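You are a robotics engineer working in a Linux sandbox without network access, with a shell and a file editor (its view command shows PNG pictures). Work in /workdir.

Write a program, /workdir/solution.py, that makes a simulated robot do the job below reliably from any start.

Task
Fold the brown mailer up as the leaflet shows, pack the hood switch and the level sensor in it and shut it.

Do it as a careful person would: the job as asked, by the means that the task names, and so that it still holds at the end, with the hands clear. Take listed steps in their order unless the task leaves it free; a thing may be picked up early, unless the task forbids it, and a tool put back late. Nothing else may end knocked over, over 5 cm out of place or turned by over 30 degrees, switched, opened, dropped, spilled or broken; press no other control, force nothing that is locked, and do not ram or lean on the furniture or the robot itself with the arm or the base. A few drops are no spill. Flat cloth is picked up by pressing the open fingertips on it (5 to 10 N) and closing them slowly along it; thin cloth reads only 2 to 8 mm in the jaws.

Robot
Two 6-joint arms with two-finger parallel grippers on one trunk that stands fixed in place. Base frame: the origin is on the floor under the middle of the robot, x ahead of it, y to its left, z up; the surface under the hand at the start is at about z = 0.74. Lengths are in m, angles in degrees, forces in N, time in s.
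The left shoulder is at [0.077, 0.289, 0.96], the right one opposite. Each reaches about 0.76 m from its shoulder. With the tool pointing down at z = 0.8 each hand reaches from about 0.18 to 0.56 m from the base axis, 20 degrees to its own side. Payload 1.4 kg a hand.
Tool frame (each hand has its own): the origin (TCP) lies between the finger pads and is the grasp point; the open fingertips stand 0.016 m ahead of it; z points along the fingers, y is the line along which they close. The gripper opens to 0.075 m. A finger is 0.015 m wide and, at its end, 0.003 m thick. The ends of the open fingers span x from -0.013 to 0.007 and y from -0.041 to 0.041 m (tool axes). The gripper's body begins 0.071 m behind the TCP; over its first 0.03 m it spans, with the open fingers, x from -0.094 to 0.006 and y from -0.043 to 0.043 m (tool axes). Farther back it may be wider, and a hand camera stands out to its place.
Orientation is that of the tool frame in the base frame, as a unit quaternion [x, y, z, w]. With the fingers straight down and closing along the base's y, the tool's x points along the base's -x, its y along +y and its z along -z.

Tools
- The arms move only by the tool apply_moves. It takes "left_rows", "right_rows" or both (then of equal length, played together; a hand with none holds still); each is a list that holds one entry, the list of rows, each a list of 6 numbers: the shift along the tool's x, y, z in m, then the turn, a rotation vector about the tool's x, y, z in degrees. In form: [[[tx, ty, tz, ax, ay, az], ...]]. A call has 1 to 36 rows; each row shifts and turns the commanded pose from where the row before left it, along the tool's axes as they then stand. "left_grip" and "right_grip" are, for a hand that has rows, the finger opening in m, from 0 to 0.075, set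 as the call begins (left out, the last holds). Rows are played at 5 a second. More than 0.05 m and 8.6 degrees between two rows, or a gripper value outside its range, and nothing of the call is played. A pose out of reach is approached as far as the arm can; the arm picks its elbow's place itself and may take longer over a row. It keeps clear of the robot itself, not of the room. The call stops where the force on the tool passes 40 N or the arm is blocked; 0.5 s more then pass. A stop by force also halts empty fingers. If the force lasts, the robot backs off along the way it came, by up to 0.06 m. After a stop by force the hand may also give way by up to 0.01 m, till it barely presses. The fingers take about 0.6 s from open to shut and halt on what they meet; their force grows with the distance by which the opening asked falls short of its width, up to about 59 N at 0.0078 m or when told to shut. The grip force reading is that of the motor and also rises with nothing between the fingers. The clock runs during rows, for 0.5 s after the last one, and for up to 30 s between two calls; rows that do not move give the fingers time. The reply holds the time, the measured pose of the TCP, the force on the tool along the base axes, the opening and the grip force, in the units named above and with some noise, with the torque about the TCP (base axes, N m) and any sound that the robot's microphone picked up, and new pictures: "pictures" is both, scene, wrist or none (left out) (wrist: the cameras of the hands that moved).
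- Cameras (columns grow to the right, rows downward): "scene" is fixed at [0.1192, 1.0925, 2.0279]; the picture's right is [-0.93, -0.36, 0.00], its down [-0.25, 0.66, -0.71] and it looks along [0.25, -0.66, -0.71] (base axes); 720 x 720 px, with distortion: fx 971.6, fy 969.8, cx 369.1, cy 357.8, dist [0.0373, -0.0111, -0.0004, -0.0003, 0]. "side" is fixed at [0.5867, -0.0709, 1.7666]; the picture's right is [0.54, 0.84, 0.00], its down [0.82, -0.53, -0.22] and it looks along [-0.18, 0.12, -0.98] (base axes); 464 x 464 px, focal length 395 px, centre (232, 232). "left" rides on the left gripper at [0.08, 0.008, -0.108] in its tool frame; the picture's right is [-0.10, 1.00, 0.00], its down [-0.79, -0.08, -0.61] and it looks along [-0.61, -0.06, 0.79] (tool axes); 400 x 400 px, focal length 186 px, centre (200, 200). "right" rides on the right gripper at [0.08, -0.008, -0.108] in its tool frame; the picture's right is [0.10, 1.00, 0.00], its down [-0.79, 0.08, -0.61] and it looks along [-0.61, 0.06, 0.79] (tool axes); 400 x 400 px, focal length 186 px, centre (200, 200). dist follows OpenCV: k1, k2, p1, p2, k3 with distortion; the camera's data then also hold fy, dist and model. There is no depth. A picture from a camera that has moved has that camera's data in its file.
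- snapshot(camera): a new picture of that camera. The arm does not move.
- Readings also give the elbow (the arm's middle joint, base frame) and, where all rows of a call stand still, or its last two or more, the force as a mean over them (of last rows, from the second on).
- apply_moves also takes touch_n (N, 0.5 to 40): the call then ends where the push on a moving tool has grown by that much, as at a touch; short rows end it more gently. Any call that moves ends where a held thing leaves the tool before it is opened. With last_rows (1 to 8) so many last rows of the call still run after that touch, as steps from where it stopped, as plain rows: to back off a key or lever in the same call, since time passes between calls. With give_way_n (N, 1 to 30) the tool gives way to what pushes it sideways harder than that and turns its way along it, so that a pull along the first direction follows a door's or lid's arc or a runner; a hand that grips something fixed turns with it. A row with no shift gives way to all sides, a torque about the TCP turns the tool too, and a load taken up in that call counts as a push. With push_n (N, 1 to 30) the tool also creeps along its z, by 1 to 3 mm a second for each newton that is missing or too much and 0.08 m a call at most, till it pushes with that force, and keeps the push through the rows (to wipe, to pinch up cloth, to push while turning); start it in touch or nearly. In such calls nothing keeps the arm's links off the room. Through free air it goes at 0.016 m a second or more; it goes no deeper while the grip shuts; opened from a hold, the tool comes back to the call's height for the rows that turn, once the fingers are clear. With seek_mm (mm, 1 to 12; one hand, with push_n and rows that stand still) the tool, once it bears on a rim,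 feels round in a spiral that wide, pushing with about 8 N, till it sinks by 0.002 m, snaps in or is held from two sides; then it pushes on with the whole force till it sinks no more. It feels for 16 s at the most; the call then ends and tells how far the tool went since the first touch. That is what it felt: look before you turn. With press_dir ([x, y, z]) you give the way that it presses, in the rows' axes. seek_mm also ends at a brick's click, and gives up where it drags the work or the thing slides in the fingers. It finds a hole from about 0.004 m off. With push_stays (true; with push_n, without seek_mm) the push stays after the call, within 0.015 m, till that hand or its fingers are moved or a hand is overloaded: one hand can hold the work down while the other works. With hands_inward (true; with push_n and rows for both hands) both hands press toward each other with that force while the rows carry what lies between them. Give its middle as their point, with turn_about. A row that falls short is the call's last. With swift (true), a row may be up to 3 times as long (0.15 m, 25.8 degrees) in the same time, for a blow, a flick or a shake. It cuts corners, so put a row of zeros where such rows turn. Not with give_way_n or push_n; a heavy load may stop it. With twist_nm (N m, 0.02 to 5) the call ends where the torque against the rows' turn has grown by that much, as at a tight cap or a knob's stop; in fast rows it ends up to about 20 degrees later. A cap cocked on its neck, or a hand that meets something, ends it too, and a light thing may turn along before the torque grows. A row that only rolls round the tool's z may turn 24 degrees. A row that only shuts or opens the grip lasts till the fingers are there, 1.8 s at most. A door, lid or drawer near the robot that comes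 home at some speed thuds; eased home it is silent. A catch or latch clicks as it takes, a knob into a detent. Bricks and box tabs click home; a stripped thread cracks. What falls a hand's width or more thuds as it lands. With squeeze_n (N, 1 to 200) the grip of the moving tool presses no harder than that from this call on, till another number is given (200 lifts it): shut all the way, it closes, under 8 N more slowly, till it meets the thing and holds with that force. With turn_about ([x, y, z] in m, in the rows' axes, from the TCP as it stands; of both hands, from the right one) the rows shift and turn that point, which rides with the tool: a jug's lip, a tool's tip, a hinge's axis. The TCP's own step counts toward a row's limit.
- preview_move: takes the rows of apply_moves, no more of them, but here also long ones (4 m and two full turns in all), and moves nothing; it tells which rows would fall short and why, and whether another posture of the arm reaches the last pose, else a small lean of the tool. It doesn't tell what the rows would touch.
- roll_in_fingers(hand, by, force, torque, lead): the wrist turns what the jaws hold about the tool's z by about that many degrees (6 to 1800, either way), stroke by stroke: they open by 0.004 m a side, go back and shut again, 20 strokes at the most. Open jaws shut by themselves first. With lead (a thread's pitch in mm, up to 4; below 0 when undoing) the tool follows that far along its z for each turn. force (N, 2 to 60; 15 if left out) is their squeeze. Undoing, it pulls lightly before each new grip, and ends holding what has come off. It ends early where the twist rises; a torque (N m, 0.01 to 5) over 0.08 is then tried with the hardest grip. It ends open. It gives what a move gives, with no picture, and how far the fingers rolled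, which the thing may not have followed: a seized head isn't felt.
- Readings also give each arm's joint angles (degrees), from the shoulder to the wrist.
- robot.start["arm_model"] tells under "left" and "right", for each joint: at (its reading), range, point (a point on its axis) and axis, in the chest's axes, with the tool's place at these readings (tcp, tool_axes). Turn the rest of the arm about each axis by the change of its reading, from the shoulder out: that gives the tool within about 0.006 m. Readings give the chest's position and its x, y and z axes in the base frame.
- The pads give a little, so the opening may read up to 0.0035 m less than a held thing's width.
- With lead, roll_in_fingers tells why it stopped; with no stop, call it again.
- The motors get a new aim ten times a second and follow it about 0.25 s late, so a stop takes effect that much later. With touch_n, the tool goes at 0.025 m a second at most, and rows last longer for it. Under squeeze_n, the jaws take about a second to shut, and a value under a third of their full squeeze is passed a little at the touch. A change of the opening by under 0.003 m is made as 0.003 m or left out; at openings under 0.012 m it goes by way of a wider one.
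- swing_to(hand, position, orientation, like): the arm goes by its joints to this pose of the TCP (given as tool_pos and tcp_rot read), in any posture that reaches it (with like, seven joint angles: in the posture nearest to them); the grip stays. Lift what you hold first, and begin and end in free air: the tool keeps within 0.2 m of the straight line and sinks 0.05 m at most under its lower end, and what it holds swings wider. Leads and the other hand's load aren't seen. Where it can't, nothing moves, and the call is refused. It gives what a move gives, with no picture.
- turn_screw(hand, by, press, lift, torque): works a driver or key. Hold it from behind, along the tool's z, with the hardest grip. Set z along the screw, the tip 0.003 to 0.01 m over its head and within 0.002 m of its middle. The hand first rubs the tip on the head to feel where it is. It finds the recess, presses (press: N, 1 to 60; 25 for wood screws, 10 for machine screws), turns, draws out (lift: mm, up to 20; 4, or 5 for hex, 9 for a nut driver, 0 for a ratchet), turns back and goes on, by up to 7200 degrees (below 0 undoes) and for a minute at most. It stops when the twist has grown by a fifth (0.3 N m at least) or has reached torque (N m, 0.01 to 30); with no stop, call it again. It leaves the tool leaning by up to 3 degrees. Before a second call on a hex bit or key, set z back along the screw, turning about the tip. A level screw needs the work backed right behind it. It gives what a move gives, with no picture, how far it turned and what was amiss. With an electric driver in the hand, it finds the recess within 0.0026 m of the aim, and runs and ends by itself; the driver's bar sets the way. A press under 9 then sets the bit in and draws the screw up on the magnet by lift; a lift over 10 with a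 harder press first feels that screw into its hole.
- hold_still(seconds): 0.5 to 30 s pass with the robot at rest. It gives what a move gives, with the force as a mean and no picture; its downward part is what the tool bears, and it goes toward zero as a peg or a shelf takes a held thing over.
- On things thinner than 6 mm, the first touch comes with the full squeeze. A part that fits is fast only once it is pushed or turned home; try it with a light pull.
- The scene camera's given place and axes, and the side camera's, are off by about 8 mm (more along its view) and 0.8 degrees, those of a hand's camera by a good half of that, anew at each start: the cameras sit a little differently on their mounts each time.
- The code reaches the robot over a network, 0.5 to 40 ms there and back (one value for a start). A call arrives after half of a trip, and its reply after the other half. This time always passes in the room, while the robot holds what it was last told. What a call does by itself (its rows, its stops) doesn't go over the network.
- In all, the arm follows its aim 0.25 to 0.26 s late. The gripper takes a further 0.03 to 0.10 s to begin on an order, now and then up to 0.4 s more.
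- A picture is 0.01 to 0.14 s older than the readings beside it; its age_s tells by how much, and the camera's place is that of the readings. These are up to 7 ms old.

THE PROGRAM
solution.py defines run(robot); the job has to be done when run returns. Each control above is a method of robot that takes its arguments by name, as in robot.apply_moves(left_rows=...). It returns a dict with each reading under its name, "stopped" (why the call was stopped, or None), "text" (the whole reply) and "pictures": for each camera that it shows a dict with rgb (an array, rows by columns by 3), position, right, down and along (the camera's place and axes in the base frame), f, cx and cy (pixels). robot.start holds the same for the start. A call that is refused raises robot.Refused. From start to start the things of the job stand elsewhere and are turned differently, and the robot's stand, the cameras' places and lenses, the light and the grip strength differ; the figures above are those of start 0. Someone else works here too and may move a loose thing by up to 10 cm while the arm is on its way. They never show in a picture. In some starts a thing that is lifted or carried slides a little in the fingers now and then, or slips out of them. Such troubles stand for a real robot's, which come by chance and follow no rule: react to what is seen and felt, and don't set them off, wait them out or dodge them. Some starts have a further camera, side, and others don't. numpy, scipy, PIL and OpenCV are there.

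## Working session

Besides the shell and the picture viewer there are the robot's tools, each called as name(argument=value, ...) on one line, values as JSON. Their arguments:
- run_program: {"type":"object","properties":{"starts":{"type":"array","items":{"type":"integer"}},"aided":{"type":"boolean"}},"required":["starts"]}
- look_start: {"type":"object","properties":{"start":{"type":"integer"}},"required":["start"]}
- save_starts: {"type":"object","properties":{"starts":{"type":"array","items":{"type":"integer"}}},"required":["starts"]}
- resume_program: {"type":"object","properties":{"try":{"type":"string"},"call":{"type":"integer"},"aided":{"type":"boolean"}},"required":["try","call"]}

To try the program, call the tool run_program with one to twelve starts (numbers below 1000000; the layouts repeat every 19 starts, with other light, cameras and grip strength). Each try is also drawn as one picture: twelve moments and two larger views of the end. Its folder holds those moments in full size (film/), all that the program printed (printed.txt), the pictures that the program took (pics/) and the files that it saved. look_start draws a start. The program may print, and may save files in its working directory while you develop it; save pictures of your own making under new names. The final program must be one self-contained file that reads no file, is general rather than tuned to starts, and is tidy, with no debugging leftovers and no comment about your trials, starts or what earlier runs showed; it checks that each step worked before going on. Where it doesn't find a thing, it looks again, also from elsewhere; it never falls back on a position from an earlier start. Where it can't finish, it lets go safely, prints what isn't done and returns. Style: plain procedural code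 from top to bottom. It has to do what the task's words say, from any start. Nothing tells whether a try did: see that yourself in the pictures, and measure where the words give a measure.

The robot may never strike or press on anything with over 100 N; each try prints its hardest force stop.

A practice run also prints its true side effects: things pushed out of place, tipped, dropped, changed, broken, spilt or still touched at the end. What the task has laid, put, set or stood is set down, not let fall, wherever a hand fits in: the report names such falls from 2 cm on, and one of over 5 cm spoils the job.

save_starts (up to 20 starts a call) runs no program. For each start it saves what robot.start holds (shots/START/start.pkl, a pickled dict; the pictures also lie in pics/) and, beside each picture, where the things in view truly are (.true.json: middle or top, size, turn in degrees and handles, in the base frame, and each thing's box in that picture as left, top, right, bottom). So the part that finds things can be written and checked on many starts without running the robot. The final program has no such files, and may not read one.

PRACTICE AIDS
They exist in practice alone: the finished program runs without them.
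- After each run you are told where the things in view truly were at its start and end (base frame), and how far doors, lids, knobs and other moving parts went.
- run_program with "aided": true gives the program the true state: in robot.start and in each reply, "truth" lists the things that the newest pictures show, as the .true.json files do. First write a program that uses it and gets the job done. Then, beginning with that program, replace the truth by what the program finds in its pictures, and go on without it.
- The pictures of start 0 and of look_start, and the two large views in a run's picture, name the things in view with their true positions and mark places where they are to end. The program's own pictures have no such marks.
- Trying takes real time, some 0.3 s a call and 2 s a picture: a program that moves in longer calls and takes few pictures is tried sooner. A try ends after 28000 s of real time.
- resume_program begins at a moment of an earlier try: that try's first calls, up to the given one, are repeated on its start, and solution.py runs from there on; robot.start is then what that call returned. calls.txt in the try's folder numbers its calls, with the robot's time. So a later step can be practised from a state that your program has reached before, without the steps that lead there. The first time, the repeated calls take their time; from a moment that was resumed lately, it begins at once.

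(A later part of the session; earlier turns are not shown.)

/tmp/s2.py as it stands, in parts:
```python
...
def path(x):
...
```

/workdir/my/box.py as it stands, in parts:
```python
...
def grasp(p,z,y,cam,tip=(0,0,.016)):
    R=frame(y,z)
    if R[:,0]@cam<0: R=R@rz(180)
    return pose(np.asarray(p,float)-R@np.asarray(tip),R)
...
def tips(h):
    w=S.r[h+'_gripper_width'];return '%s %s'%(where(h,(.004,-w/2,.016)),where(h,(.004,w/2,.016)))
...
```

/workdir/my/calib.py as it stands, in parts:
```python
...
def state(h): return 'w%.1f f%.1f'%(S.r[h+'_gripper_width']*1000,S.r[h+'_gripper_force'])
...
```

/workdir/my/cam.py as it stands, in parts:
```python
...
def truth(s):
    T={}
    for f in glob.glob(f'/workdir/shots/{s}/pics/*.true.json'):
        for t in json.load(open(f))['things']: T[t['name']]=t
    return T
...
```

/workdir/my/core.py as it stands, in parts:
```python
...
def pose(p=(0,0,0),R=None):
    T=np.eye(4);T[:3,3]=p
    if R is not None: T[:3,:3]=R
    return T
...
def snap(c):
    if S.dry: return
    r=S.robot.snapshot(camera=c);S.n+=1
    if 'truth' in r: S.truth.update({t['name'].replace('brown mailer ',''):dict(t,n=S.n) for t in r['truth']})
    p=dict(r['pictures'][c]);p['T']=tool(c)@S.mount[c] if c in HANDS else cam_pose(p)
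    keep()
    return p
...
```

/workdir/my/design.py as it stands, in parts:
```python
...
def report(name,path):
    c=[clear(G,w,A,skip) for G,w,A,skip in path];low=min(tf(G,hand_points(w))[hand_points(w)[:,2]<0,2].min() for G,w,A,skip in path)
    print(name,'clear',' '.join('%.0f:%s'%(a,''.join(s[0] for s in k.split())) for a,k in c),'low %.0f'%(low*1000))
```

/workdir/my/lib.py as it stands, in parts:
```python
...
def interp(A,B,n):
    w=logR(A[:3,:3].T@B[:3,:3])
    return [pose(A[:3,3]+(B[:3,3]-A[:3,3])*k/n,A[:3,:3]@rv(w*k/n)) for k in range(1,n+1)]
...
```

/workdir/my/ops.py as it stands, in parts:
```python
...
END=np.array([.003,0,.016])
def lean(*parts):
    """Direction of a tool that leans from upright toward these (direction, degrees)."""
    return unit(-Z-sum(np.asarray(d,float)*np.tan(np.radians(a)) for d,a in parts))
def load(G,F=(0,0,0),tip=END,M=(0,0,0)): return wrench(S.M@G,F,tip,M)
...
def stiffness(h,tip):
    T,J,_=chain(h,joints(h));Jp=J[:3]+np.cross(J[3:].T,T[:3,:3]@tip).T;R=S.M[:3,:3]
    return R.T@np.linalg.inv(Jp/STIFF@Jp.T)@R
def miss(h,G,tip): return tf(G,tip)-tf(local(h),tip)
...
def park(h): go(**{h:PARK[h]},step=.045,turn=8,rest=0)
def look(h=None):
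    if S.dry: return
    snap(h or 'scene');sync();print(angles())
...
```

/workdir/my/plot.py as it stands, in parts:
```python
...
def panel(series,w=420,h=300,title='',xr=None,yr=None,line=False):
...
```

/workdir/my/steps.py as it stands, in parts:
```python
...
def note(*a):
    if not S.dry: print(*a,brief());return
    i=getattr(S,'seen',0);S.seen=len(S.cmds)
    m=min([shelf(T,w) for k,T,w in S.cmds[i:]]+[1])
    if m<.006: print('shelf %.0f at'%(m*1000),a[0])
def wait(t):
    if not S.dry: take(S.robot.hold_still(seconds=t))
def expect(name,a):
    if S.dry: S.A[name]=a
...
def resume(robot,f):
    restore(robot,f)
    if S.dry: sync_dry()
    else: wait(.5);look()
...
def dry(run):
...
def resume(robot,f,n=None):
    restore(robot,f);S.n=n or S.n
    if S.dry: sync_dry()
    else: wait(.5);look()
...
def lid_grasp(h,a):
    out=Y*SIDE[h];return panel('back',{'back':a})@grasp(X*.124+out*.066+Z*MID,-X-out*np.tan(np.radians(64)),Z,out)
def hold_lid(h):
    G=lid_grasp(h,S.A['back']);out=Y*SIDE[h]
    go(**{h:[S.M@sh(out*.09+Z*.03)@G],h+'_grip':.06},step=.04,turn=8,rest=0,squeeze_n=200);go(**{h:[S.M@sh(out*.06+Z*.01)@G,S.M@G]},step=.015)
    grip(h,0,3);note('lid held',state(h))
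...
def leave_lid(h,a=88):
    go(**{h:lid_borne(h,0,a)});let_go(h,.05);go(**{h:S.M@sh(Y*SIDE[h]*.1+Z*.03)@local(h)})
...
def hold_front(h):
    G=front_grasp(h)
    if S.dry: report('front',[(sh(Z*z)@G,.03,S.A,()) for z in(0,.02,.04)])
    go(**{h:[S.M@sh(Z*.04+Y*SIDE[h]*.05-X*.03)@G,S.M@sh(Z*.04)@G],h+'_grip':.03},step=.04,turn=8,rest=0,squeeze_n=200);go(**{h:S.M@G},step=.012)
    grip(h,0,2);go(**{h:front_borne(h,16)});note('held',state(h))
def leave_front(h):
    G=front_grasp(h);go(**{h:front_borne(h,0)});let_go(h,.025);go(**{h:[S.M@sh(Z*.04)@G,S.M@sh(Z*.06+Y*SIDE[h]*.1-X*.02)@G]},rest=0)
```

View /workdir/runs/067_start13/film.png

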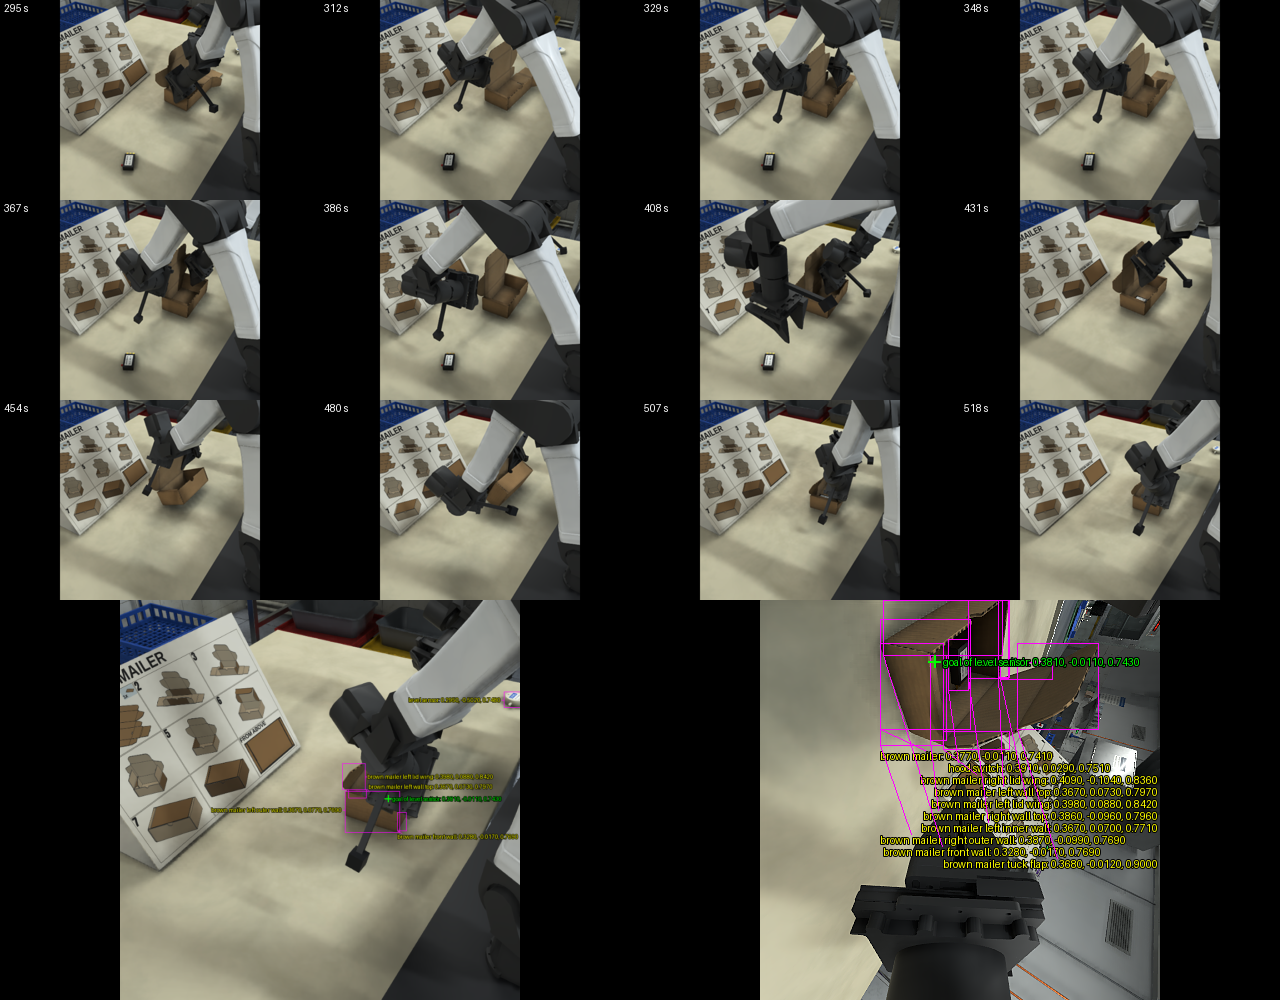

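View /workdir/start0/pics/000_scene.png

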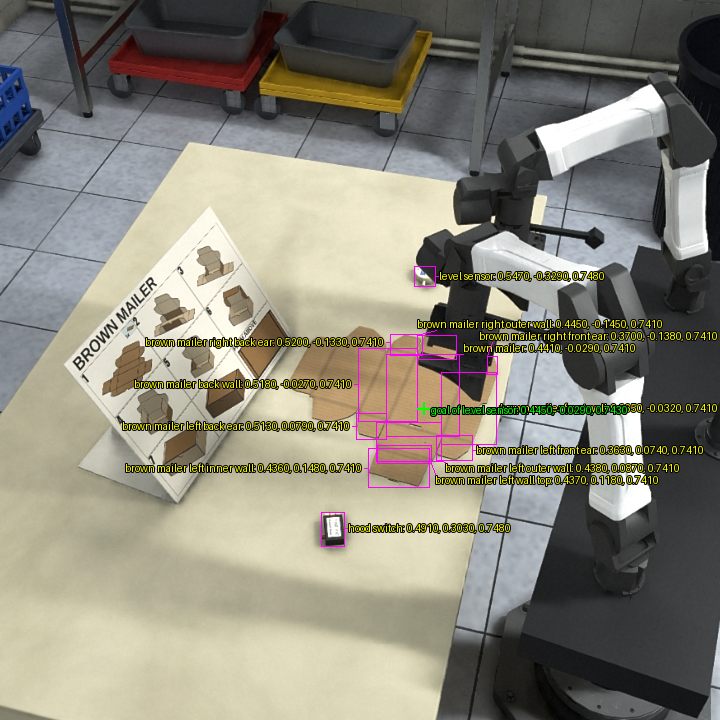

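```bash
cd /workdir; cat >> my/steps.py <<'EOF'
def flap_pose(h,name,A):
    """Pose whose front finger's tip lies at (reach, ahead) from the flap's hinge, in the lid's axes."""
    s=SIDE[h];L=panel('lid',A);d,r=PANELS[name][1:]
    hinge=d*r+Z*MID+(Y*s*.03 if name=='tuck' else X*.150)
    R=L[:3,:3]@grasp([0,0,0],-X-Y*s*np.tan(np.radians(38 if name=='tuck' else 74)),Z,Y*s)[:3,:3];sg=np.sign(R[:,1]@L[:3,2])
    def T(reach,ahead,w):
        tip=np.array([.004 if name=='tuck' else 0,sg*w/2,.016]);return pose(tf(L,hinge+d*reach+Z*ahead)-R@tip,R),tip
    return T,lambda a: L[:3,:3]@(Z*cs(a)[0]-d*cs(a)[1]),L[:3,:3]@d
def wrap_flap(h,name,f,hold=1,last=.008):
    A=dict(S.A);a0=A.get(name,0);T,n,d=flap_pose(h,name,A);r=.041 if name=='tuck' else .038
    def arc(a,w): c,s=cs(a);return T(r*c+.0015*s,r*s-.0045*max(c,0),w)
    G=arc(a0-25,0)[0];out=Y*SIDE[h]
    if S.dry: report(name,[(arc(a,w)[0],w,dict(A,**{name:max(a,a0)}),(name,)) for a,w in((a0-25,0),(30,0),(60,.052),(90,.052),(115,.052))]+[(T(-x,w-.003,w)[0],w,A,(name,'lid')) for x,w in((.022,.036),(.024,.026),(.025,.016),(.025,.008))])
    go(**{h:[S.M@sh(d*.035+out*.03+Z*.01)@G,S.M@sh(d*.02)@G],h+'_grip':0},step=.04,turn=8,rest=0,squeeze_n=200);go(**{h:[S.M@G,S.M@arc(a0-3,0)[0]]},step=.012,rest=0)
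    k=1
    for a in np.arange(115,a0+8,-17)[::-1]:
        w=.052 if a>55 else 0;G,tip=arc(a,w);F=k*f*np.interp(a-a0,[0,15,115],[0,.55,1])
        go(**{h:load(G,n(a)*F,tip),h+'_grip':w},step=.008)
        e=miss(h,G,tip);lag=e@n(a);k*=np.clip(1+.7*lag/(n(a)@np.linalg.solve(stiffness(h,tip),n(a)))/max(F,2),.7,1.4)
        note('%.0f'%a,'F%.1f'%F,(e*1000).round(0))
    snap(h)
    for x,w,m in((.022,.036,.7),(.024,.026,.5),(.025,.016,.3),(.025,last,0)):
        G,tip=T(-x,w-.003,w);go(**{h:load(G,-d*F*m,tip),h+'_grip':w},step=.008,rest=2);note(state(h),(miss(h,G,tip)*1000).round(0))
    wait(hold);snap(h)
    go(**{h:[S.M@T(-.022,.03,.04)[0],S.M@T(-.01,.05,.062)[0],S.M@T(.035,.05,.062)[0]],h+'_grip':.062},step=.012,rest=0);expect(name,100);note('left')
def lid_borne(h,force,a=90): G=lid_grasp(h,a);return load(G,-Z*force-X*force/7,tf(inv(G),[.049,SIDE[h]*.035,.06]))
EOF
cat > solution.py <<'EOF'
import sys; sys.path.insert(0,'/workdir/my')
from steps import *
def run(robot):
    resume(robot,'067_start13/st/277.pkl');h='left';o='right';S.hide='F B lt li lfe lbe lo rfe rbe ro rt ri'.split();S.clicks=0
    hold_lid(o);go(right=lid_borne(o,12,91));look(o)
    wrap_flap(h,'tuck',8,2);look(h)
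    wrap_flap(h,'left wing',5);look(h);park(h)
    leave_lid(o,90);look(o)
    hold_front(h);look(o)
    wrap_flap(o,'right wing',5);look(o)
    leave_front(h);look(h)
if __name__=='__main__':
    dry(run)
EOF
python solution.py; grep -n "" runs/067_start13/calls.txt | sed -n '274,280p' | cut -c1-150
```

```text
tuck clear 24:l 24:l 17:l 10:l 13:l 23:lw 22:lw 21:lw 21:lw low 148
left wing clear 21:l 23:l 20:l 13:l 10:t 4:t 2:t 2:t 2:t low 37
front clear 3:lt 7:t 8:t low 40
right wing clear 23:l 23:l 20:l 13:l 10:t 4:t 2:t 2:t 2:t low 37
left margins [130.  69.  39.  17.  14.  12.] shelf 57
right margins [138.  66.  59.  19.  14.   9.] shelf 91
hands 70 (row 52/249) wrists 339
274:274 428.5 s apply_moves
275:275 429.6 s apply_moves
276:276 431.0 s apply_moves
277:277 431.0 s snapshot
278:278 433.5 s apply_moves
279:279 437.2 s apply_moves
280:280 439.6 s apply_moves
```

resume_program(try="067_start13", call=277, aided=true)

```text
start 13: the program ran to its end; ended at 527 s after 75 calls; force stops 0; side effects: none; picture: runs/068_start13/film.png
truly, at the start (base frame, m): brown mailer middle [0.34, -0.037, 0.741], turned -93.0 degrees; hood switch middle [0.396, 0.359, 0.748], turned -58.0 degrees; brown mailer inside top [0.344, -0.037, 0.743], turned -93.0 degrees; level sensor middle [0.442, -0.24, 0.748], turned -94.0 degrees; brown mailer right wall top middle [0.332, -0.184, 0.741], turned to -0.0 degrees (shut 90.0, open 0.0); brown mailer right outer wall middle [0.334, -0.153, 0.741], turned to -0.0 degrees (shut 90.0, open 0.0); brown mailer right inner wall middle [0.331, -0.214, 0.741], turned to -0.0 degrees (shut 90.0, open 0.0); brown mailer right back ear middle [0.409, -0.147, 0.741], turned to 0.0 degrees (shut 90.0,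 open 0.0); brown mailer right front ear middle [0.259, -0.139, 0.741], turned to -0.0 degrees (shut 90.0, open 0.0); brown mailer right lid wing middle [0.486, -0.142, 0.741], turned to 0.0 degrees (shut 90.0, open 0.0); brown mailer back wall middle [0.417, -0.041, 0.741], turned to -0.0 degrees (shut 90.0, open 0.0); brown mailer left front ear middle [0.271, 0.073, 0.741], turned to -0.0 degrees (shut 90.0, open 0.0); brown mailer front wall middle [0.264, -0.033, 0.741], turned to 0.0 degrees (shut 90.0, open 0.0); brown mailer left outer wall middle [0.346, 0.079, 0.741], turned to -0.0 degrees (shut 90.0, open 0.0); brown mailer left wall top middle [0.348, 0.11, 0.741], turned to -0.0 degrees (shut 90.0, open 0.0); brown mailer left inner wall middle [0.349, 0.139, 0.741], turned to -0.0 degrees (shut 90.0, open 0.0)
truly, at the end (base frame, m): brown mailer middle [0.386, 0.01, 0.741], turned -86.0 degrees; hood switch middle [0.385, 0.049, 0.751], turned 4.0 degrees; brown mailer inside top [0.39, 0.011, 0.743], turned -86.0 degrees; level sensor middle [0.295, -0.502, 0.748], turned -94.0 degrees; brown mailer right lid wing middle [0.421, -0.062, 0.844], turned to 95.5 degrees (shut 90.0, open 0.0); brown mailer right wall top middle [0.392, -0.074, 0.797], turned to 80.9 degrees (shut 90.0, open 0.0); brown mailer right outer wall middle [0.392, -0.078, 0.769], turned to 89.6 degrees (shut 90.0, open 0.0); brown mailer right inner wall middle [0.392, -0.071, 0.771], turned to 98.3 degrees (shut 90.0, open 0.0); brown mailer left wall top middle [0.379, 0.095, 0.797], turned to 80.8 degrees (shut 90.0, open 0.0); brown mailer left outer wall middle [0.379, 0.099, 0.769], turned to 89.6 degrees (shut 90.0, open 0.0); brown mailer left inner wall middle [0.38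, 0.092, 0.771], turned to 98.3 degrees (shut 90.0, open 0.0); brown mailer lid middle [0.435, 0.014, 0.844], turned to -0.8 degrees (shut 90.0, open 0.0); brown mailer left lid wing middle [0.422, 0.109, 0.844], turned to 18.1 degrees (shut 90.0, open 0.0); brown mailer tuck flap middle [0.412, 0.012, 0.887], turned to 99.5 degrees (shut 90.0, open 0.0); brown mailer back wall middle [0.434, 0.014, 0.769], turned to 90.1 degrees (shut 90.0, open 0.0); brown mailer front wall middle [0.337, 0.007, 0.769], turned to 89.8 degrees (shut 90.0, open 0.0)
truly, parts that move: brown mailer right wall top turns from 90 (shut) to 0 (open) degrees: -0 at the start, -0 to 80.9 on the way, 80.9 at the end; brown mailer right outer wall turns from 90 (shut) to 0 (open) degrees: -0 at the start, -0 to 89.6 on the way, 89.6 at the end; brown mailer right inner wall turns from 90 (shut) to 0 (open) degrees: -0 at the start, -0 to 98.3 on the way, 98.3 at the end; brown mailer right back ear turns from 90 (shut) to 0 (open) degrees: 0 at the start, 0 to 89.4 on the way, 89.4 at the end; brown mailer right front ear turns from 90 (shut) to 0 (open) degrees: -0 at the start, -0 to 89.4 on the way, 89.4 at the end; brown mailer right lid wing turns from 90 (shut) to 0 (open) degrees: 0 at the start, -1.4 to 169.1 on the way, 95.5 at the end; brown mailer back wall turns from 90 (shut) to 0 (open) degrees: -0 at the start, -0 to 91.4 on the way, 90.1 at the end; brown mailer left front ear turns from 90 (shut) to 0 (open) degrees: -0 at the start, -0 to -0 on the way, -0 at the end
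=9
30 F4.2 [-2.  1.  3.] 0 lid=2 lw=-11 rw=2 tuck=12
47 F4.7 [-8.  2. -3.] 0 lid=2 lw=-11 rw=2 tuck=15
64 F6.1 [13.  2.  8.] 0 lid=2 lw=-11 rw=6 tuck=72
81 F4.7 [7. 2. 4.] 0 lid=2 lw=-11 rw=5 tuck=84
98 F4.3 [2. 0. 1.] 0 lid=2 lw=-11 rw=4 tuck=101
115 F4.5 [-3. -0.  4.] 0 lid=1 lw=-11 rw=4 tuck=134
w36.0 f0.0 [11.  1.  9.] 0 lid=1 lw=-11 rw=2 tuck=134
w27.4 f0.6 [ 8. -1.  8.] 0 lid=1 lw=-11 rw=2 tuck=146
w17.3 f0.6 [10. -1.  8.] 0 lw=-11 rw=2 tuck=158
w6.5 f14.0 [ 8. -1.  7.] 0 lw=-11 rw=1 tuck=172
left 0 lw=-11 rw=1 tuck=100
#302 M[400, 14, 742],-85.0,t0 F=89 B=91 lfe=89? rfe=89? lbe=90? rbe=89? lo=90 lt=81 li=98 ro=90 rt=81 ri=98 lw=-11 rw=1 tuck=100
13 F2.9 [13. -0.  5.] 0 lw=29 rw=1 tuck=100
30 F2.3 [10. -0.  5.] 0 lw=40 rw=1 tuck=100
47 F1.8 [ 9. -0.  4.] 0 lw=54 rw=2 tuck=100
64 F1.4 [9. 2. 3.] 0 lw=26 rw=2 tuck=100
81 F1.1 [7. 1. 4.] 0 lw=26 rw=2 tuck=100
98 F0.8 [ 5. -0.  4.] 0 lw=26 rw=2 tuck=100
115 F1.0 [3. 1. 3.] 0 lw=26 rw=2 tuck=100
w36.4 f0.4 [ 3. -0.  5.] 0 lw=26 rw=2 tuck=100
w26.3 f0.1 [-1. -0.  0.] 0 lw=26 rw=2 tuck=100
w16.6 f0.2 [ 3. -1.  3.] 0 lw=18 rw=2 tuck=100
w7.6 f0.1 [ 2. -1.  3.] 0 lid=-0 lw=8 rw=2 tuck=100
left 0 lid=-0 lw=18 rw=2 tuck=100
#320 M[397, 14, 742],-85.0,t0 F=90 B=91 lfe=89? rfe=89? lbe=90? rbe=89? lo=90 lt=81 li=98 ro=90 rt=81 ri=98 lid=-0 lw=18 rw=2 tuck=100
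#325 M[396, 13, 741],-85.0,t0 F=90 B=91 lfe=89? rfe=89? lbe=90? rbe=89? lo=90 lt=81 li=98 ro=90 rt=81 ri=98 lid=-1 lw=18 rw=1 tuck=100
held w2.5 f53.8 0 lid=-1 lw=18 rw=1 tuck=100
#330 M[391, 12, 742],-85.0,t0 F=90 B=91 lfe=89? rfe=89? lbe=90? rbe=89? lo=90 lt=81 li=98 ro=90 rt=81 ri=98 lid=-1 lw=18 rw=1 tuck=100
13 F2.2 [4. 0. 1.] 1 lid=3 lw=18 rw=10 tuck=100
30 F2.4 [ 1. -0.  0.] 2 lid=4 lw=18 rw=18 tuck=100
47 F2.4 [1. 1. 2.] 2 lid=5 lw=18 rw=35 tuck=100
64 F2.6 [ 2. -2. -0.] 0 lw=18 rw=72 tuck=100
81 F2.3 [2. 0. 1.] 1 lid=1 lw=18 rw=84 tuck=100
98 F2.5 [ 0. -1. -0.] 1 lid=1 lw=18 rw=105 tuck=100
115 F2.5 [-2.  0. -1.] 0 lw=18 rw=124 tuck=100
w36.4 f0.3 [ 2. -0.  2.] 0 lw=18 rw=128 tuck=100
w25.6 f0.3 [-4. -0. -0.] 0 lid=-2 lw=18 rw=147 tuck=100
w15.8 f1.2 [ 1.  0. -1.] 0 lid=-1 lw=18 rw=155 tuck=100
w7.9 f1.3 [ 1.  1. -1.] 0 lid=-2 lw=18 rw=169 tuck=100
left 0 lid=-1 lw=18 rw=96 tuck=100
#348 M[389, 12, 742],-85.0,t0 F=90 B=90 lfe=89? rfe=89? lbe=90? rbe=89? lo=90 lt=81 li=98 ro=90 rt=81 ri=98 lid=-1 lw=18 rw=96 tuck=100
#352 M[386, 10, 741],-86.0,t0 F=90 B=90 lfe=89? rfe=89? lbe=90? rbe=89? lo=90 lt=81 li=98 ro=90 rt=81 ri=98 lid=-1 lw=18 rw=96 tuck=100
```

```bash
cd /workdir; cat >> my/steps.py <<'EOF'
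def wrap_flap(h,name,f,hold=1,last=.008):
    A=dict(S.A);a0=A.get(name,0);T,n,d=flap_pose(h,name,A);r=.036 if name=='tuck' else .033
    def arc(a,w): c,s=cs(a);return T(r*c+.0015*s,r*s-.0045*max(c,0),w)
    G=arc(a0-25,0)[0];out=Y*SIDE[h]
    go(**{h:[S.M@sh(d*.04+out*.03+Z*.01)@G,S.M@sh(d*.025)@G],h+'_grip':0},step=.04,turn=8,rest=0,squeeze_n=200);go(**{h:[S.M@G,S.M@arc(a0-3,0)[0]]},step=.012,rest=0)
    extra=np.zeros(3)
    for a in np.arange(115,a0+8,-17)[::-1]:
        w=.048 if a>55 else 0;G,tip=arc(a,w);F=f*np.interp(a-a0,[0,15,90],[0,.6,1])
        go(**{h:load(G,n(a)*F+extra,tip),h+'_grip':w},step=.008)
        e=miss(h,G,tip);extra+=.6*stiffness(h,tip)@e
        note('%.0f'%a,extra.round(1),(e*1000).round(0))
    snap(h)
    for x,w,m in((.020,.034,.7),(.023,.025,.5),(.025,.016,.3),(.025,last,0)):
        G,tip=T(-x,w-.003,w);go(**{h:load(G,-d*F*m,tip),h+'_grip':w},step=.008,rest=1)
    wait(hold);snap(h);note(state(h),(miss(h,G,tip)*1000).round(0))
    go(**{h:[S.M@T(-.022,.03,.04)[0],S.M@T(-.01,.05,.062)[0],S.M@T(.035,.05,.062)[0]],h+'_grip':.062},step=.012,rest=0);expect(name,100)
def ridge_pose(h,a,w,tuck=106,up=0):
    s=SIDE[h];R=ry(-np.interp(a,[0,55,75],[0,17,30]))@grasp([0,0,0],lean((Y*s,38)),X,Y*s)[:3,:3];tip=np.array([.004,-np.sign(R[0,1])*w/2,.016])
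    return pose(tf(panel('tuck',dict(S.A,lid=a,tuck=tuck)),[.223,s*.002,0])+Z*up-R@tip,R),tip
def shut_lid(h):
    s=SIDE[h];a0=S.A['lid'];t=S.A['tuck']
    def F(a,w,tuck,f): G,tip=ridge_pose(h,a,w,tuck);return load(G,-Z*f,tip)
    def rep(a,w,tuck): G,tip=ridge_pose(h,a,w,tuck);snap(h);note(a,(miss(h,G,tip)*1000).round(0),state(h),S.truth['brown mailer']['centre'])
    go(**{h:[S.M@sh(Y*s*.08)@ridge_pose(h,a0,.04,t,.05)[0],S.M@ridge_pose(h,a0,.04,t,.03)[0]],h+'_grip':.04},step=.04,turn=8,rest=0,squeeze_n=200)
    go(**{h:[S.M@ridge_pose(h,a0,.04,t)[0],F(a0+3,.04,t+8,2)]},step=.01);rep(a0+3,.04,t+8)
    for part in((12,20,26),(33,40,46)):
        go(**{h:[F(a,.04,t+5,2) for a in part]},step=.006);rep(part[-1],.04,t+5)
    go(**{h:F(48,.031,114,2),h+'_grip':.031},rest=2);rep(48,.031,114)
    for part in((55,62),(68,72)):
        go(**{h:[F(a,.031,114,2) for a in part]},step=.006);rep(part[-1],.031,114)
    B=lambda a: panel('lid',dict(S.A,lid=a));R=ridge_pose(h,72,0)[0][:3,:3]
    def P(a,f,tilt,w=.05):
        Q=ry(28-tilt)@R;tip=np.array([.004,np.sign(Q[0,1])*w/2,.016]);return load(pose(tf(B(a),[.173,s*.002,0])-Q@tip,Q),-Z*f,tip)
    go(**{h:[P(74,2,20),P(80,2,5),P(88,3,-8)],h+'_grip':.05},step=.006,turn=5);snap(h);note('down',tips(h))
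    for f in(6,12,18): go(**{h:P(91,f,-8)},rest=4);snap(h);note('press',f,tips(h))
    go(**{h:[P(89,0,-8),sh(Z*.1)@P(89,0,-8)[0]]},step=.012)
EOF
cat > solution.py <<'EOF'
import sys; sys.path.insert(0,'/workdir/my')
from steps import *
def run(robot):
    resume(robot,'068_start13/st/352.pkl');h='left';o='right';S.hide='B lt li lfe lbe lo rfe rbe ro rt ri'.split();S.clicks=0
    park(h);hold_front(o);look(h)
    wrap_flap(h,'left wing',2.2);look(h);park(h)
    leave_front(o);look(o);park(o)
    shut_lid(h);look(h);wait(5);look()
if __name__=='__main__':
    dry(run)
EOF
python solution.py; tail -2 runs/068_start13/calls.txt
```

```text
front clear 3:rt 7:t 8:t low 40
left margins [126.  80.  34.  24.  14.  13.] shelf 57
right margins [136.  86.  39.  24.  21.  37.] shelf 68
hands 96 (row 65/228) wrists 422
351 527.2 s apply_moves
352 527.2 s snapshot
```

resume_program(try="068_start13", call=352, aided=true)

```text
start 13: the program ran to its end; ended at 604 s after 56 calls; force stops 0; side effects: none; picture: runs/069_start13/film.png
truly, at the start (base frame, m): brown mailer middle [0.34, -0.037, 0.741], turned -93.0 degrees; hood switch middle [0.396, 0.359, 0.748], turned -58.0 degrees; brown mailer inside top [0.344, -0.037, 0.743], turned -93.0 degrees; level sensor middle [0.442, -0.24, 0.748], turned -94.0 degrees; brown mailer right wall top middle [0.332, -0.184, 0.741], turned to -0.0 degrees (shut 90.0, open 0.0); brown mailer right outer wall middle [0.334, -0.153, 0.741], turned to -0.0 degrees (shut 90.0, open 0.0); brown mailer right inner wall middle [0.331, -0.214, 0.741], turned to -0.0 degrees (shut 90.0, open 0.0); brown mailer right back ear middle [0.409, -0.147, 0.741], turned to 0.0 degrees (shut 90.0, open 0.0); brown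 mailer right front ear middle [0.259, -0.139, 0.741], turned to -0.0 degrees (shut 90.0, open 0.0); brown mailer right lid wing middle [0.486, -0.142, 0.741], turned to 0.0 degrees (shut 90.0, open 0.0); brown mailer back wall middle [0.417, -0.041, 0.741], turned to -0.0 degrees (shut 90.0, open 0.0); brown mailer left front ear middle [0.271, 0.073, 0.741], turned to -0.0 degrees (shut 90.0, open 0.0); brown mailer front wall middle [0.264, -0.033, 0.741], turned to 0.0 degrees (shut 90.0, open 0.0); brown mailer left outer wall middle [0.346, 0.079, 0.741], turned to -0.0 degrees (shut 90.0, open 0.0); brown mailer left wall top middle [0.348, 0.11, 0.741], turned to -0.0 degrees (shut 90.0, open 0.0); brown mailer left inner wall middle [0.349, 0.139, 0.741], turned to -0.0 degrees (shut 90.0, open 0.0)
truly, at the end (base frame, m): brown mailer middle [0.182, 0.04, 0.79], turned -88.0 degrees; hood switch middle [0.223, 0.058, 0.752], turned -179.0 degrees; brown mailer inside top [0.184, 0.04, 0.786], turned -88.0 degrees; level sensor middle [0.295, -0.502, 0.748], turned -94.0 degrees; brown mailer tuck flap middle [0.323, 0.043, 0.78], turned to 99.1 degrees (shut 90.0, open 0.0); brown mailer front wall middle [0.21, 0.04, 0.839], turned to 90.3 degrees (shut 90.0, open 0.0); brown mailer right lid wing middle [0.283, -0.033, 0.769], turned to 95.3 degrees (shut 90.0, open 0.0); brown mailer right wall top middle [0.24, -0.044, 0.79], turned to 81.0 degrees (shut 90.0, open 0.0); brown mailer lid middle [0.284, 0.042, 0.749], turned to 9.5 degrees (shut 90.0, open 0.0); brown mailer right inner wall middle [0.214, -0.041, 0.79], turned to 98.2 degrees (shut 90.0, open 0.0); brown mailer left lid wing middle [0.279, 0.118, 0.769], turned to 93.8 degrees (shut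 90.0, open 0.0); brown mailer right outer wall middle [0.212, -0.048, 0.79], turned to 89.6 degrees (shut 90.0, open 0.0); brown mailer left wall top middle [0.236, 0.126, 0.79], turned to 80.7 degrees (shut 90.0, open 0.0); brown mailer left front ear middle [0.206, 0.125, 0.818], turned to 89.4 degrees (shut 90.0, open 0.0); brown mailer left outer wall middle [0.208, 0.129, 0.79], turned to 89.6 degrees (shut 90.0, open 0.0); brown mailer back wall middle [0.21, 0.04, 0.741], turned to 90.1 degrees (shut 90.0, open 0.0)
truly, parts that move: brown mailer right wall top turns from 90 (shut) to 0 (open) degrees: -0 at the start, -0 to 81 on the way, 81 at the end; brown mailer right outer wall turns from 90 (shut) to 0 (open) degrees: -0 at the start, -0 to 89.6 on the way, 89.6 at the end; brown mailer right inner wall turns from 90 (shut) to 0 (open) degrees: -0 at the start, -0 to 98.3 on the way, 98.2 at the end; brown mailer right back ear turns from 90 (shut) to 0 (open) degrees: 0 at the start, 0 to 0 on the way, 0 at the end; brown mailer right front ear turns from 90 (shut) to 0 (open) degrees: -0 at the start, -0 to 89.4 on the way, 89.4 at the end; brown mailer right lid wing turns from 90 (shut) to 0 (open) degrees: 0 at the start, -1.4 to 169.1 on the way, 95.3 at the end; brown mailer back wall turns from 90 (shut) to 0 (open) degrees: -0 at the start, -0 to 91.4 on the way, 90.1 at the end; brown mailer left front ear turns from 90 (shut) to 0 (open) degrees: -0 at the start, -0 to 89.4 on the way, 89.4 at the end
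#354 M[386, 10, 741],-86.0,t0 F=90 B=90 lfe=89? rfe=89? lbe=90? rbe=89? lo=90 lt=81 li=98? ro=90 rt=81 ri=98 lid=-1 lw=18 rw=96 tuck=100
held w2.5 f54.5 0 F=90 lid=-1 lw=18 rw=96 tuck=99
#360 M[384, 10, 742],-86.0,t0 F=90 B=90 lfe=89? rfe=89? lbe=90? rbe=89? lo=90 lt=81 li=98? ro=90 rt=81 ri=98 lid=-1 lw=18 rw=96 tuck=99
30 [ 0.9 -0.7  0.2] [ 7. -2.  5.] 0 F=90 lid=2 lw=37 rw=96 tuck=99
47 [ 1.6 -1.3  0.3] [ 6. -1.  4.] 0 F=91 lid=1 lw=52 rw=96 tuck=99
64 [ 2.  -1.7  0.3] [ 3. -1.  1.] 0 F=90 lid=-1 lw=71 rw=96 tuck=99
81 [ 1.9 -1.5  0.6] [0. 0. 1.] 0 F=90 lid=-1 lw=88 rw=96 tuck=99
98 [ 1.6 -1.1  0.8] [-3.  0.  0.] 0 F=90 lid=-2 lw=104 rw=96 tuck=99
115 [ 1.2 -1.2  0.8] [-4. -1. -0.] 0 F=90 lid=-2 lw=121 rw=96 tuck=99
w8.6 f1.0 [ 2. -1.  3.] 0 F=90 lid=-1 lw=168 rw=95 tuck=99
#377 M[383, 10, 742],-86.0,t0 F=90 B=90 lfe=89? rfe=89? lbe=90? rbe=89? lo=90 lt=81 li=98? ro=90 rt=81 ri=98 lid=-1 lw=94 rw=95 tuck=99
#382 M[381, 12, 741],-86.0,t0 F=90 B=90 lfe=89? rfe=89? lbe=90? rbe=89? lo=90 lt=81 li=98 ro=90 rt=81 ri=98 lid=-1 lw=94 rw=95 tuck=99
2.2 [10. -5. 13.] w40.3 f1.1 [0.381, 0.013, 0.742] 0 F=90 lid=1 lw=94 rw=95 tuck=122
26 [ 2. -4.  5.] w40.3 f0.4 [0.366, 0.011, 0.741] 0 F=90 lid=7 lw=94 rw=95 tuck=126
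46 [ 4. -2.  4.] w40.0 f1.2 [0.342, 0.009, 0.741] 0 F=90 lid=9 lw=94 rw=95 tuck=131
48 [ 8. -5.  6.] w30.2 f1.7 [0.33, 0.011, 0.742] 0 F=90 lid=8 lw=94 rw=95 tuck=146
62 [ 0. -1. -2.] w30.2 f1.5 [0.326, 0.009, 0.741] 0 F=90 lid=14 lw=94 rw=95 tuck=150
72 [ -8.   8. -16.] w30.6 f3.4 [0.33, 0.003, 0.741] 0 F=90 lid=19 lw=94 rw=95 tuck=154
down [-29.3 -11.   89.4] [20.4 -9.7 89.8] 15 F=90 lid=8 lw=94 rw=95 tuck=103
press 6 [-32.7  -9.6  87. ] [17.3 -8.4 86.9] 17 F=90 lid=11 lw=94 rw=95 tuck=104
press 12 [-119.9   49.6   20.1] [-72.9  53.1   4.3] 85 F=90 lid=18 lw=94 rw=95 tuck=100
press 18 [-119.1   50.4   19.5] [-71.8  54.    3.8] 85 F=90 lid=18 lw=94 rw=95 tuck=100
#406 M[182, 40, 790],-88.0,t90 F=90 B=90 lfe=89? rfe=89? lbe=90? rbe=89? lo=90 lt=81 li=98 ro=90 rt=81 ri=98 lid=10 lw=94 rw=95 tuck=99
#408 M[182, 40, 790],-88.0,t90 F=90 B=90? lfe=89 rfe=89? lbe=90? rbe=89? lo=90 lt=81 li=98 ro=90 rt=81 ri=98 lid=10 lw=94 rw=95 tuck=99
```

```bash
cd /workdir; cat >> my/steps.py <<'EOF'
def ridge_pose(h,a,deep=.005):
    s=SIDE[h];Q=ry(-np.interp(a,[0,20,62],[0,0,28]));R=Q@grasp([0,0,0],lean((Y*s,38)),X,Y*s)[:3,:3]
    return pose(tf(panel('lid',dict(S.A,lid=a)),[.198,s*.002,MID])+Q@[-np.interp(a,[0,30],[.005,0]),0,-deep]-R@END,R)
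def shut_lid(h):
    s=SIDE[h];a0=S.A['lid'];w=.018
    F=lambda a: load(ridge_pose(h,a),-Z*np.interp(a,[0,20,40,60],[6,4.5,3,2.3])-X*np.interp(a-a0,[0,6,20],[0,1,0]))
    def rep(a): snap(h);note(a,(miss(h,ridge_pose(h,a),END)*1000).round(0),state(h),S.truth['brown mailer']['centre'])
    go(**{h:[S.M@sh(Y*s*.08)@ridge_pose(h,a0,-.05),S.M@ridge_pose(h,a0,-.03)],h+'_grip':w},step=.04,turn=8,rest=0,squeeze_n=200)
    go(**{h:[S.M@ridge_pose(h,a0,0),F(a0)]},step=.006);rep(a0)
    for part in((5,10,15,20),(28,35,40),(48,55),(62,70)):
        go(**{h:[F(a) for a in part]},step=.006);rep(part[-1])
    for a,f in((80,2.5),(90,3),(90,7),(90,12),(90,18)):
        go(**{h:load(ridge_pose(h,a),-Z*f)},rest=3,step=.006);rep(a)
    go(**{h:[S.M@ridge_pose(h,90),S.M@ridge_pose(h,90,-.01),S.M@sh(Z*.1)@ridge_pose(h,90,-.01)]},step=.012)
EOF
cat > solution.py <<'EOF'
import sys; sys.path.insert(0,'/workdir/my')
from steps import *
def run(robot):
    resume(robot,'069_start13/st/382.pkl');h='left';o='right';S.hide='B lt li lfe lbe lo rfe rbe ro rt ri'.split();S.clicks=0
    park(o)
    shut_lid(h);look(h);wait(5);look()
if __name__=='__main__':
    dry(run)
EOF
python solution.py
```

```text
left margins [123.  87.  33.  23.  54.  58.] shelf 36
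right margins [136.  86.  42.  24.  47.  48.] shelf 67
hands 199 (row 103/105) wrists 463
```

resume_program(try="069_start13", call=382, aided=true)

```text
start 13: the program ran to its end; ended at 606 s after 28 calls; force stops 0; side effects: none; picture: runs/070_start13/film.png
truly, at the start (base frame, m): brown mailer middle [0.34, -0.037, 0.741], turned -93.0 degrees; hood switch middle [0.396, 0.359, 0.748], turned -58.0 degrees; brown mailer inside top [0.344, -0.037, 0.743], turned -93.0 degrees; level sensor middle [0.442, -0.24, 0.748], turned -94.0 degrees; brown mailer right wall top middle [0.332, -0.184, 0.741], turned to -0.0 degrees (shut 90.0, open 0.0); brown mailer right outer wall middle [0.334, -0.153, 0.741], turned to -0.0 degrees (shut 90.0, open 0.0); brown mailer right inner wall middle [0.331, -0.214, 0.741], turned to -0.0 degrees (shut 90.0, open 0.0); brown mailer right back ear middle [0.409, -0.147, 0.741], turned to 0.0 degrees (shut 90.0, open 0.0); brown mailer right front ear middle [0.259, -0.139, 0.741], turned to -0.0 degrees (shut 90.0, open 0.0); brown mailer right lid wing middle [0.486, -0.142, 0.741], turned to 0.0 degrees (shut 90.0, open 0.0); brown mailer back wall middle [0.417, -0.041, 0.741], turned to -0.0 degrees (shut 90.0, open 0.0); brown mailer left front ear middle [0.271, 0.073, 0.741], turned to -0.0 degrees (shut 90.0, open 0.0); brown mailer front wall middle [0.264, -0.033, 0.741], turned to 0.0 degrees (shut 90.0, open 0.0); brown mailer left outer wall middle [0.346, 0.079, 0.741], turned to -0.0 degrees (shut 90.0, open 0.0); brown mailer left wall top middle [0.348, 0.11, 0.741], turned to -0.0 degrees (shut 90.0, open 0.0); brown mailer left inner wall middle [0.349, 0.139, 0.741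], turned to -0.0 degrees (shut 90.0, open 0.0)
truly, at the end (base frame, m): brown mailer middle [0.397, -0.001, 0.741], turned -84.0 degrees; hood switch middle [0.395, 0.038, 0.751], turned 6.0 degrees; brown mailer inside top [0.401, 0.0, 0.743], turned -84.0 degrees; level sensor middle [0.295, -0.502, 0.748], turned -94.0 degrees; brown mailer tuck flap middle [0.411, 0.001, 0.884], turned to 99.5 degrees (shut 90.0, open 0.0); brown mailer left lid wing middle [0.412, 0.077, 0.842], turned to 93.9 degrees (shut 90.0, open 0.0); brown mailer lid middle [0.439, 0.004, 0.844], turned to 6.1 degrees (shut 90.0, open 0.0); brown mailer front wall middle [0.348, -0.006, 0.769], turned to 91.0 degrees (shut 90.0, open 0.0); brown mailer left wall top middle [0.387, 0.084, 0.797], turned to 80.8 degrees (shut 90.0, open 0.0); brown mailer right lid wing middle [0.428, -0.073, 0.842], turned to 95.4 degrees (shut 90.0, open 0.0); brown mailer left inner wall middle [0.388, 0.08, 0.771], turned to 98.4 degrees (shut 90.0, open 0.0); brown mailer left outer wall middle [0.387, 0.087, 0.769], turned to 89.6 degrees (shut 90.0, open 0.0); brown mailer right wall top middle [0.406, -0.085, 0.797], turned to 80.9 degrees (shut 90.0, open 0.0); brown mailer back wall middle [0.445, 0.005, 0.769], turned to 90.6 degrees (shut 90.0, open 0.0); brown mailer right inner wall middle [0.406, -0.082, 0.771], turned to 98.2 degrees (shut 90.0, open 0.0); brown mailer right outer wall middle [0.406, -0.089, 0.769], turned to 89.6 degrees (shut 90.0, open 0.0)
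truly, parts that move: brown mailer right wall top turns from 90 (shut) to 0 (open) degrees: -0 at the start, -0 to 80.9 on the way, 80.9 at the end; brown mailer right outer wall turns from 90 (shut) to 0 (open) degrees: -0 at the start, -0 to 89.6 on the way, 89.6 at the end; brown mailer right inner wall turns from 90 (shut) to 0 (open) degrees: -0 at the start, -0 to 98.3 on the way, 98.2 at the end; brown mailer right back ear turns from 90 (shut) to 0 (open) degrees: 0 at the start, 0 to 89.4 on the way, 89.4 at the end; brown mailer right front ear turns from 90 (shut) to 0 (open) degrees: -0 at the start, -0 to 89.4 on the way, 89.4 at the end; brown mailer right lid wing turns from 90 (shut) to 0 (open) degrees: 0 at the start, 0 to 95.5 on the way, 95.4 at the end; brown mailer back wall turns from 90 (shut) to 0 (open) degrees: -0 at the start, -0 to 91.1 on the way, 90.6 at the end; brown mailer left front ear turns from 90 (shut) to 0 (open) degrees: -0 at the start, -0 to -0 on the way, -0 at the end
#384 M[381, 12, 741],-86.0,t0 F=90 B=90 lfe=89? rfe=89? lbe=90? rbe=89 lo=90? lt=81 li=98 ro=90 rt=81 ri=98 lid=-1 lw=94 rw=95 tuck=99
-0.8 [-16.  -2.  -5.] w17.6 f0.7 [0.382, 0.012, 0.749] 9 F=90 lid=-1 lw=94 rw=95 tuck=105
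20 [ -8.  -1. -12.] w17.6 f0.0 [0.381, 0.012, 0.741] 0 F=90 lid=7 lw=94 rw=95 tuck=106
40 [ 13. -10.   6.] w17.6 f0.0 [0.382, 0.013, 0.741] 0 F=90 lid=6 lw=94 rw=95 tuck=100
55 [ 15. -12.  17.] w17.6 f0.0 [0.382, 0.013, 0.741] 0 F=90 lid=6 lw=94 rw=95 tuck=100
70 [ 14. -12.  18.] w17.6 f0.1 [0.382, 0.013, 0.741] 0 F=90 lid=6 lw=94 rw=95 tuck=100
80 [ 15. -10.  15.] w17.6 f0.1 [0.387, 0.008, 0.741] 0 F=90 lid=6 lw=94 rw=95 tuck=100
90 [ 4. -0. -0.] w18.0 f1.3 [0.396, 0.0, 0.741] 0 F=90 lid=6 lw=94 rw=95 tuck=100
90 [ 5. -0.  0.] w18.0 f1.5 [0.396, 0.0, 0.741] 0 F=90 lid=6 lw=94 rw=95 tuck=100
90 [ 5. -1.  2.] w18.4 f2.5 [0.396, 0.0, 0.741] 0 F=91 lid=6 lw=94 rw=95 tuck=100
90 [ 8. -3.  7.] w18.4 f3.7 [0.396, 0.0, 0.741] 0 F=91 lid=6 lw=94 rw=95 tuck=100
#408 M[397, -1, 741],-84.0,t0 F=91 B=91 lfe=89? rfe=89? lbe=90? rbe=89? lo=90 lt=81 li=98 ro=90 rt=81 ri=98 lid=6 lw=94 rw=95 tuck=100
#410 M[397, -1, 741],-84.0,t0 F=91 B=91 lfe=89? rfe=89? lbe=90? rbe=89? lo=90 lt=81 li=98 ro=90 rt=81 ri=98 lid=6 lw=94 rw=95 tuck=100
```

```bash
cd /workdir; cat >> my/steps.py <<'EOF'
def ridge_grasp(h,a,w,deep=.024,lag=0):
    s=SIDE[h];L=panel('lid',dict(S.A,lid=a));R=ry(lag)@L[:3,:3]@grasp([0,0,0],-X-Y*s*np.tan(np.radians(38)),Z,Y*s)[:3,:3]
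    tip=np.array([.004,-np.sign(R[:,1]@L[:3,2])*w/2,.016]);return pose(tf(L,[.198-deep,0,0])-R@tip,R),tip
def shut_lid(h):
    s=SIDE[h];a0=S.A['lid'];T,n,d=flap_pose(h,'tuck',S.A);c=sh(-Y*s*.03)
    def rep(a,G,tip): snap(h);note(a,(miss(h,G,tip)*1000).round(0),state(h),S.truth['brown mailer']['centre'])
    go(**{h:[S.M@sh(Y*s*.05)@T(.05,.033,.048)[0],S.M@c@T(.02,.033,.048)[0]],h+'_grip':.048},step=.04,turn=8,rest=0,squeeze_n=200)
    go(**{h:S.M@c@T(-.015,.031,.048)[0]},step=.008)
    for x,w in((.020,.034),(.023,.025),(.024,.016)):
        go(**{h:S.M@c@T(-x,w-.003,w)[0],h+'_grip':w},step=.008,rest=1)
    go(**{h:S.M@ridge_grasp(h,a0,.006)[0],h+'_grip':0},rest=2);rep(a0,*ridge_grasp(h,a0,.006))
    def F(a): G=ridge_grasp(h,a,.006)[0];return load(G,-Z*7*min(1,(a-a0)/8),tf(inv(G),[.049,0,.055]),-Y*.22*min(1,(a-a0)/8))
    for part in((4,8,14,20),(28,35,40),(46,52)):
        go(**{h:[F(a) for a in part]},step=.01);rep(part[-1],*ridge_grasp(h,part[-1],.006))
    def P(a,w,lag,f): G,tip=ridge_grasp(h,a,w,.024,lag);return load(G,-Z*f,tip)
    go(**{h:P(54,.006,0,2.5)})
    for a,w,lag,f in((57,.016,12,2.5),(62,.024,24,2.5),(72,.028,38,2.5),(76,.045,52,2.5),(84,.045,75,2.5),(90,.045,90,3),(90,.045,90,7),(90,.045,90,12),(90,.045,90,18)):
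        go(**{h:P(a,w,lag,f),h+'_grip':w},rest=2,step=.006);rep(a,*ridge_grasp(h,a,w,.024,lag))
    G=P(88,.045,88,0)[0];go(**{h:[G,sh(Z*.01)@G,sh(Z*.1)@G]},step=.012)
EOF
python solution.py
```

```text
left margins [119.  87.  26.  23.  54.  59.] shelf 40
right margins [136.  86.  42.  24.  47.  48.] shelf 67
hands 197 (row 116/118) wrists 458
```

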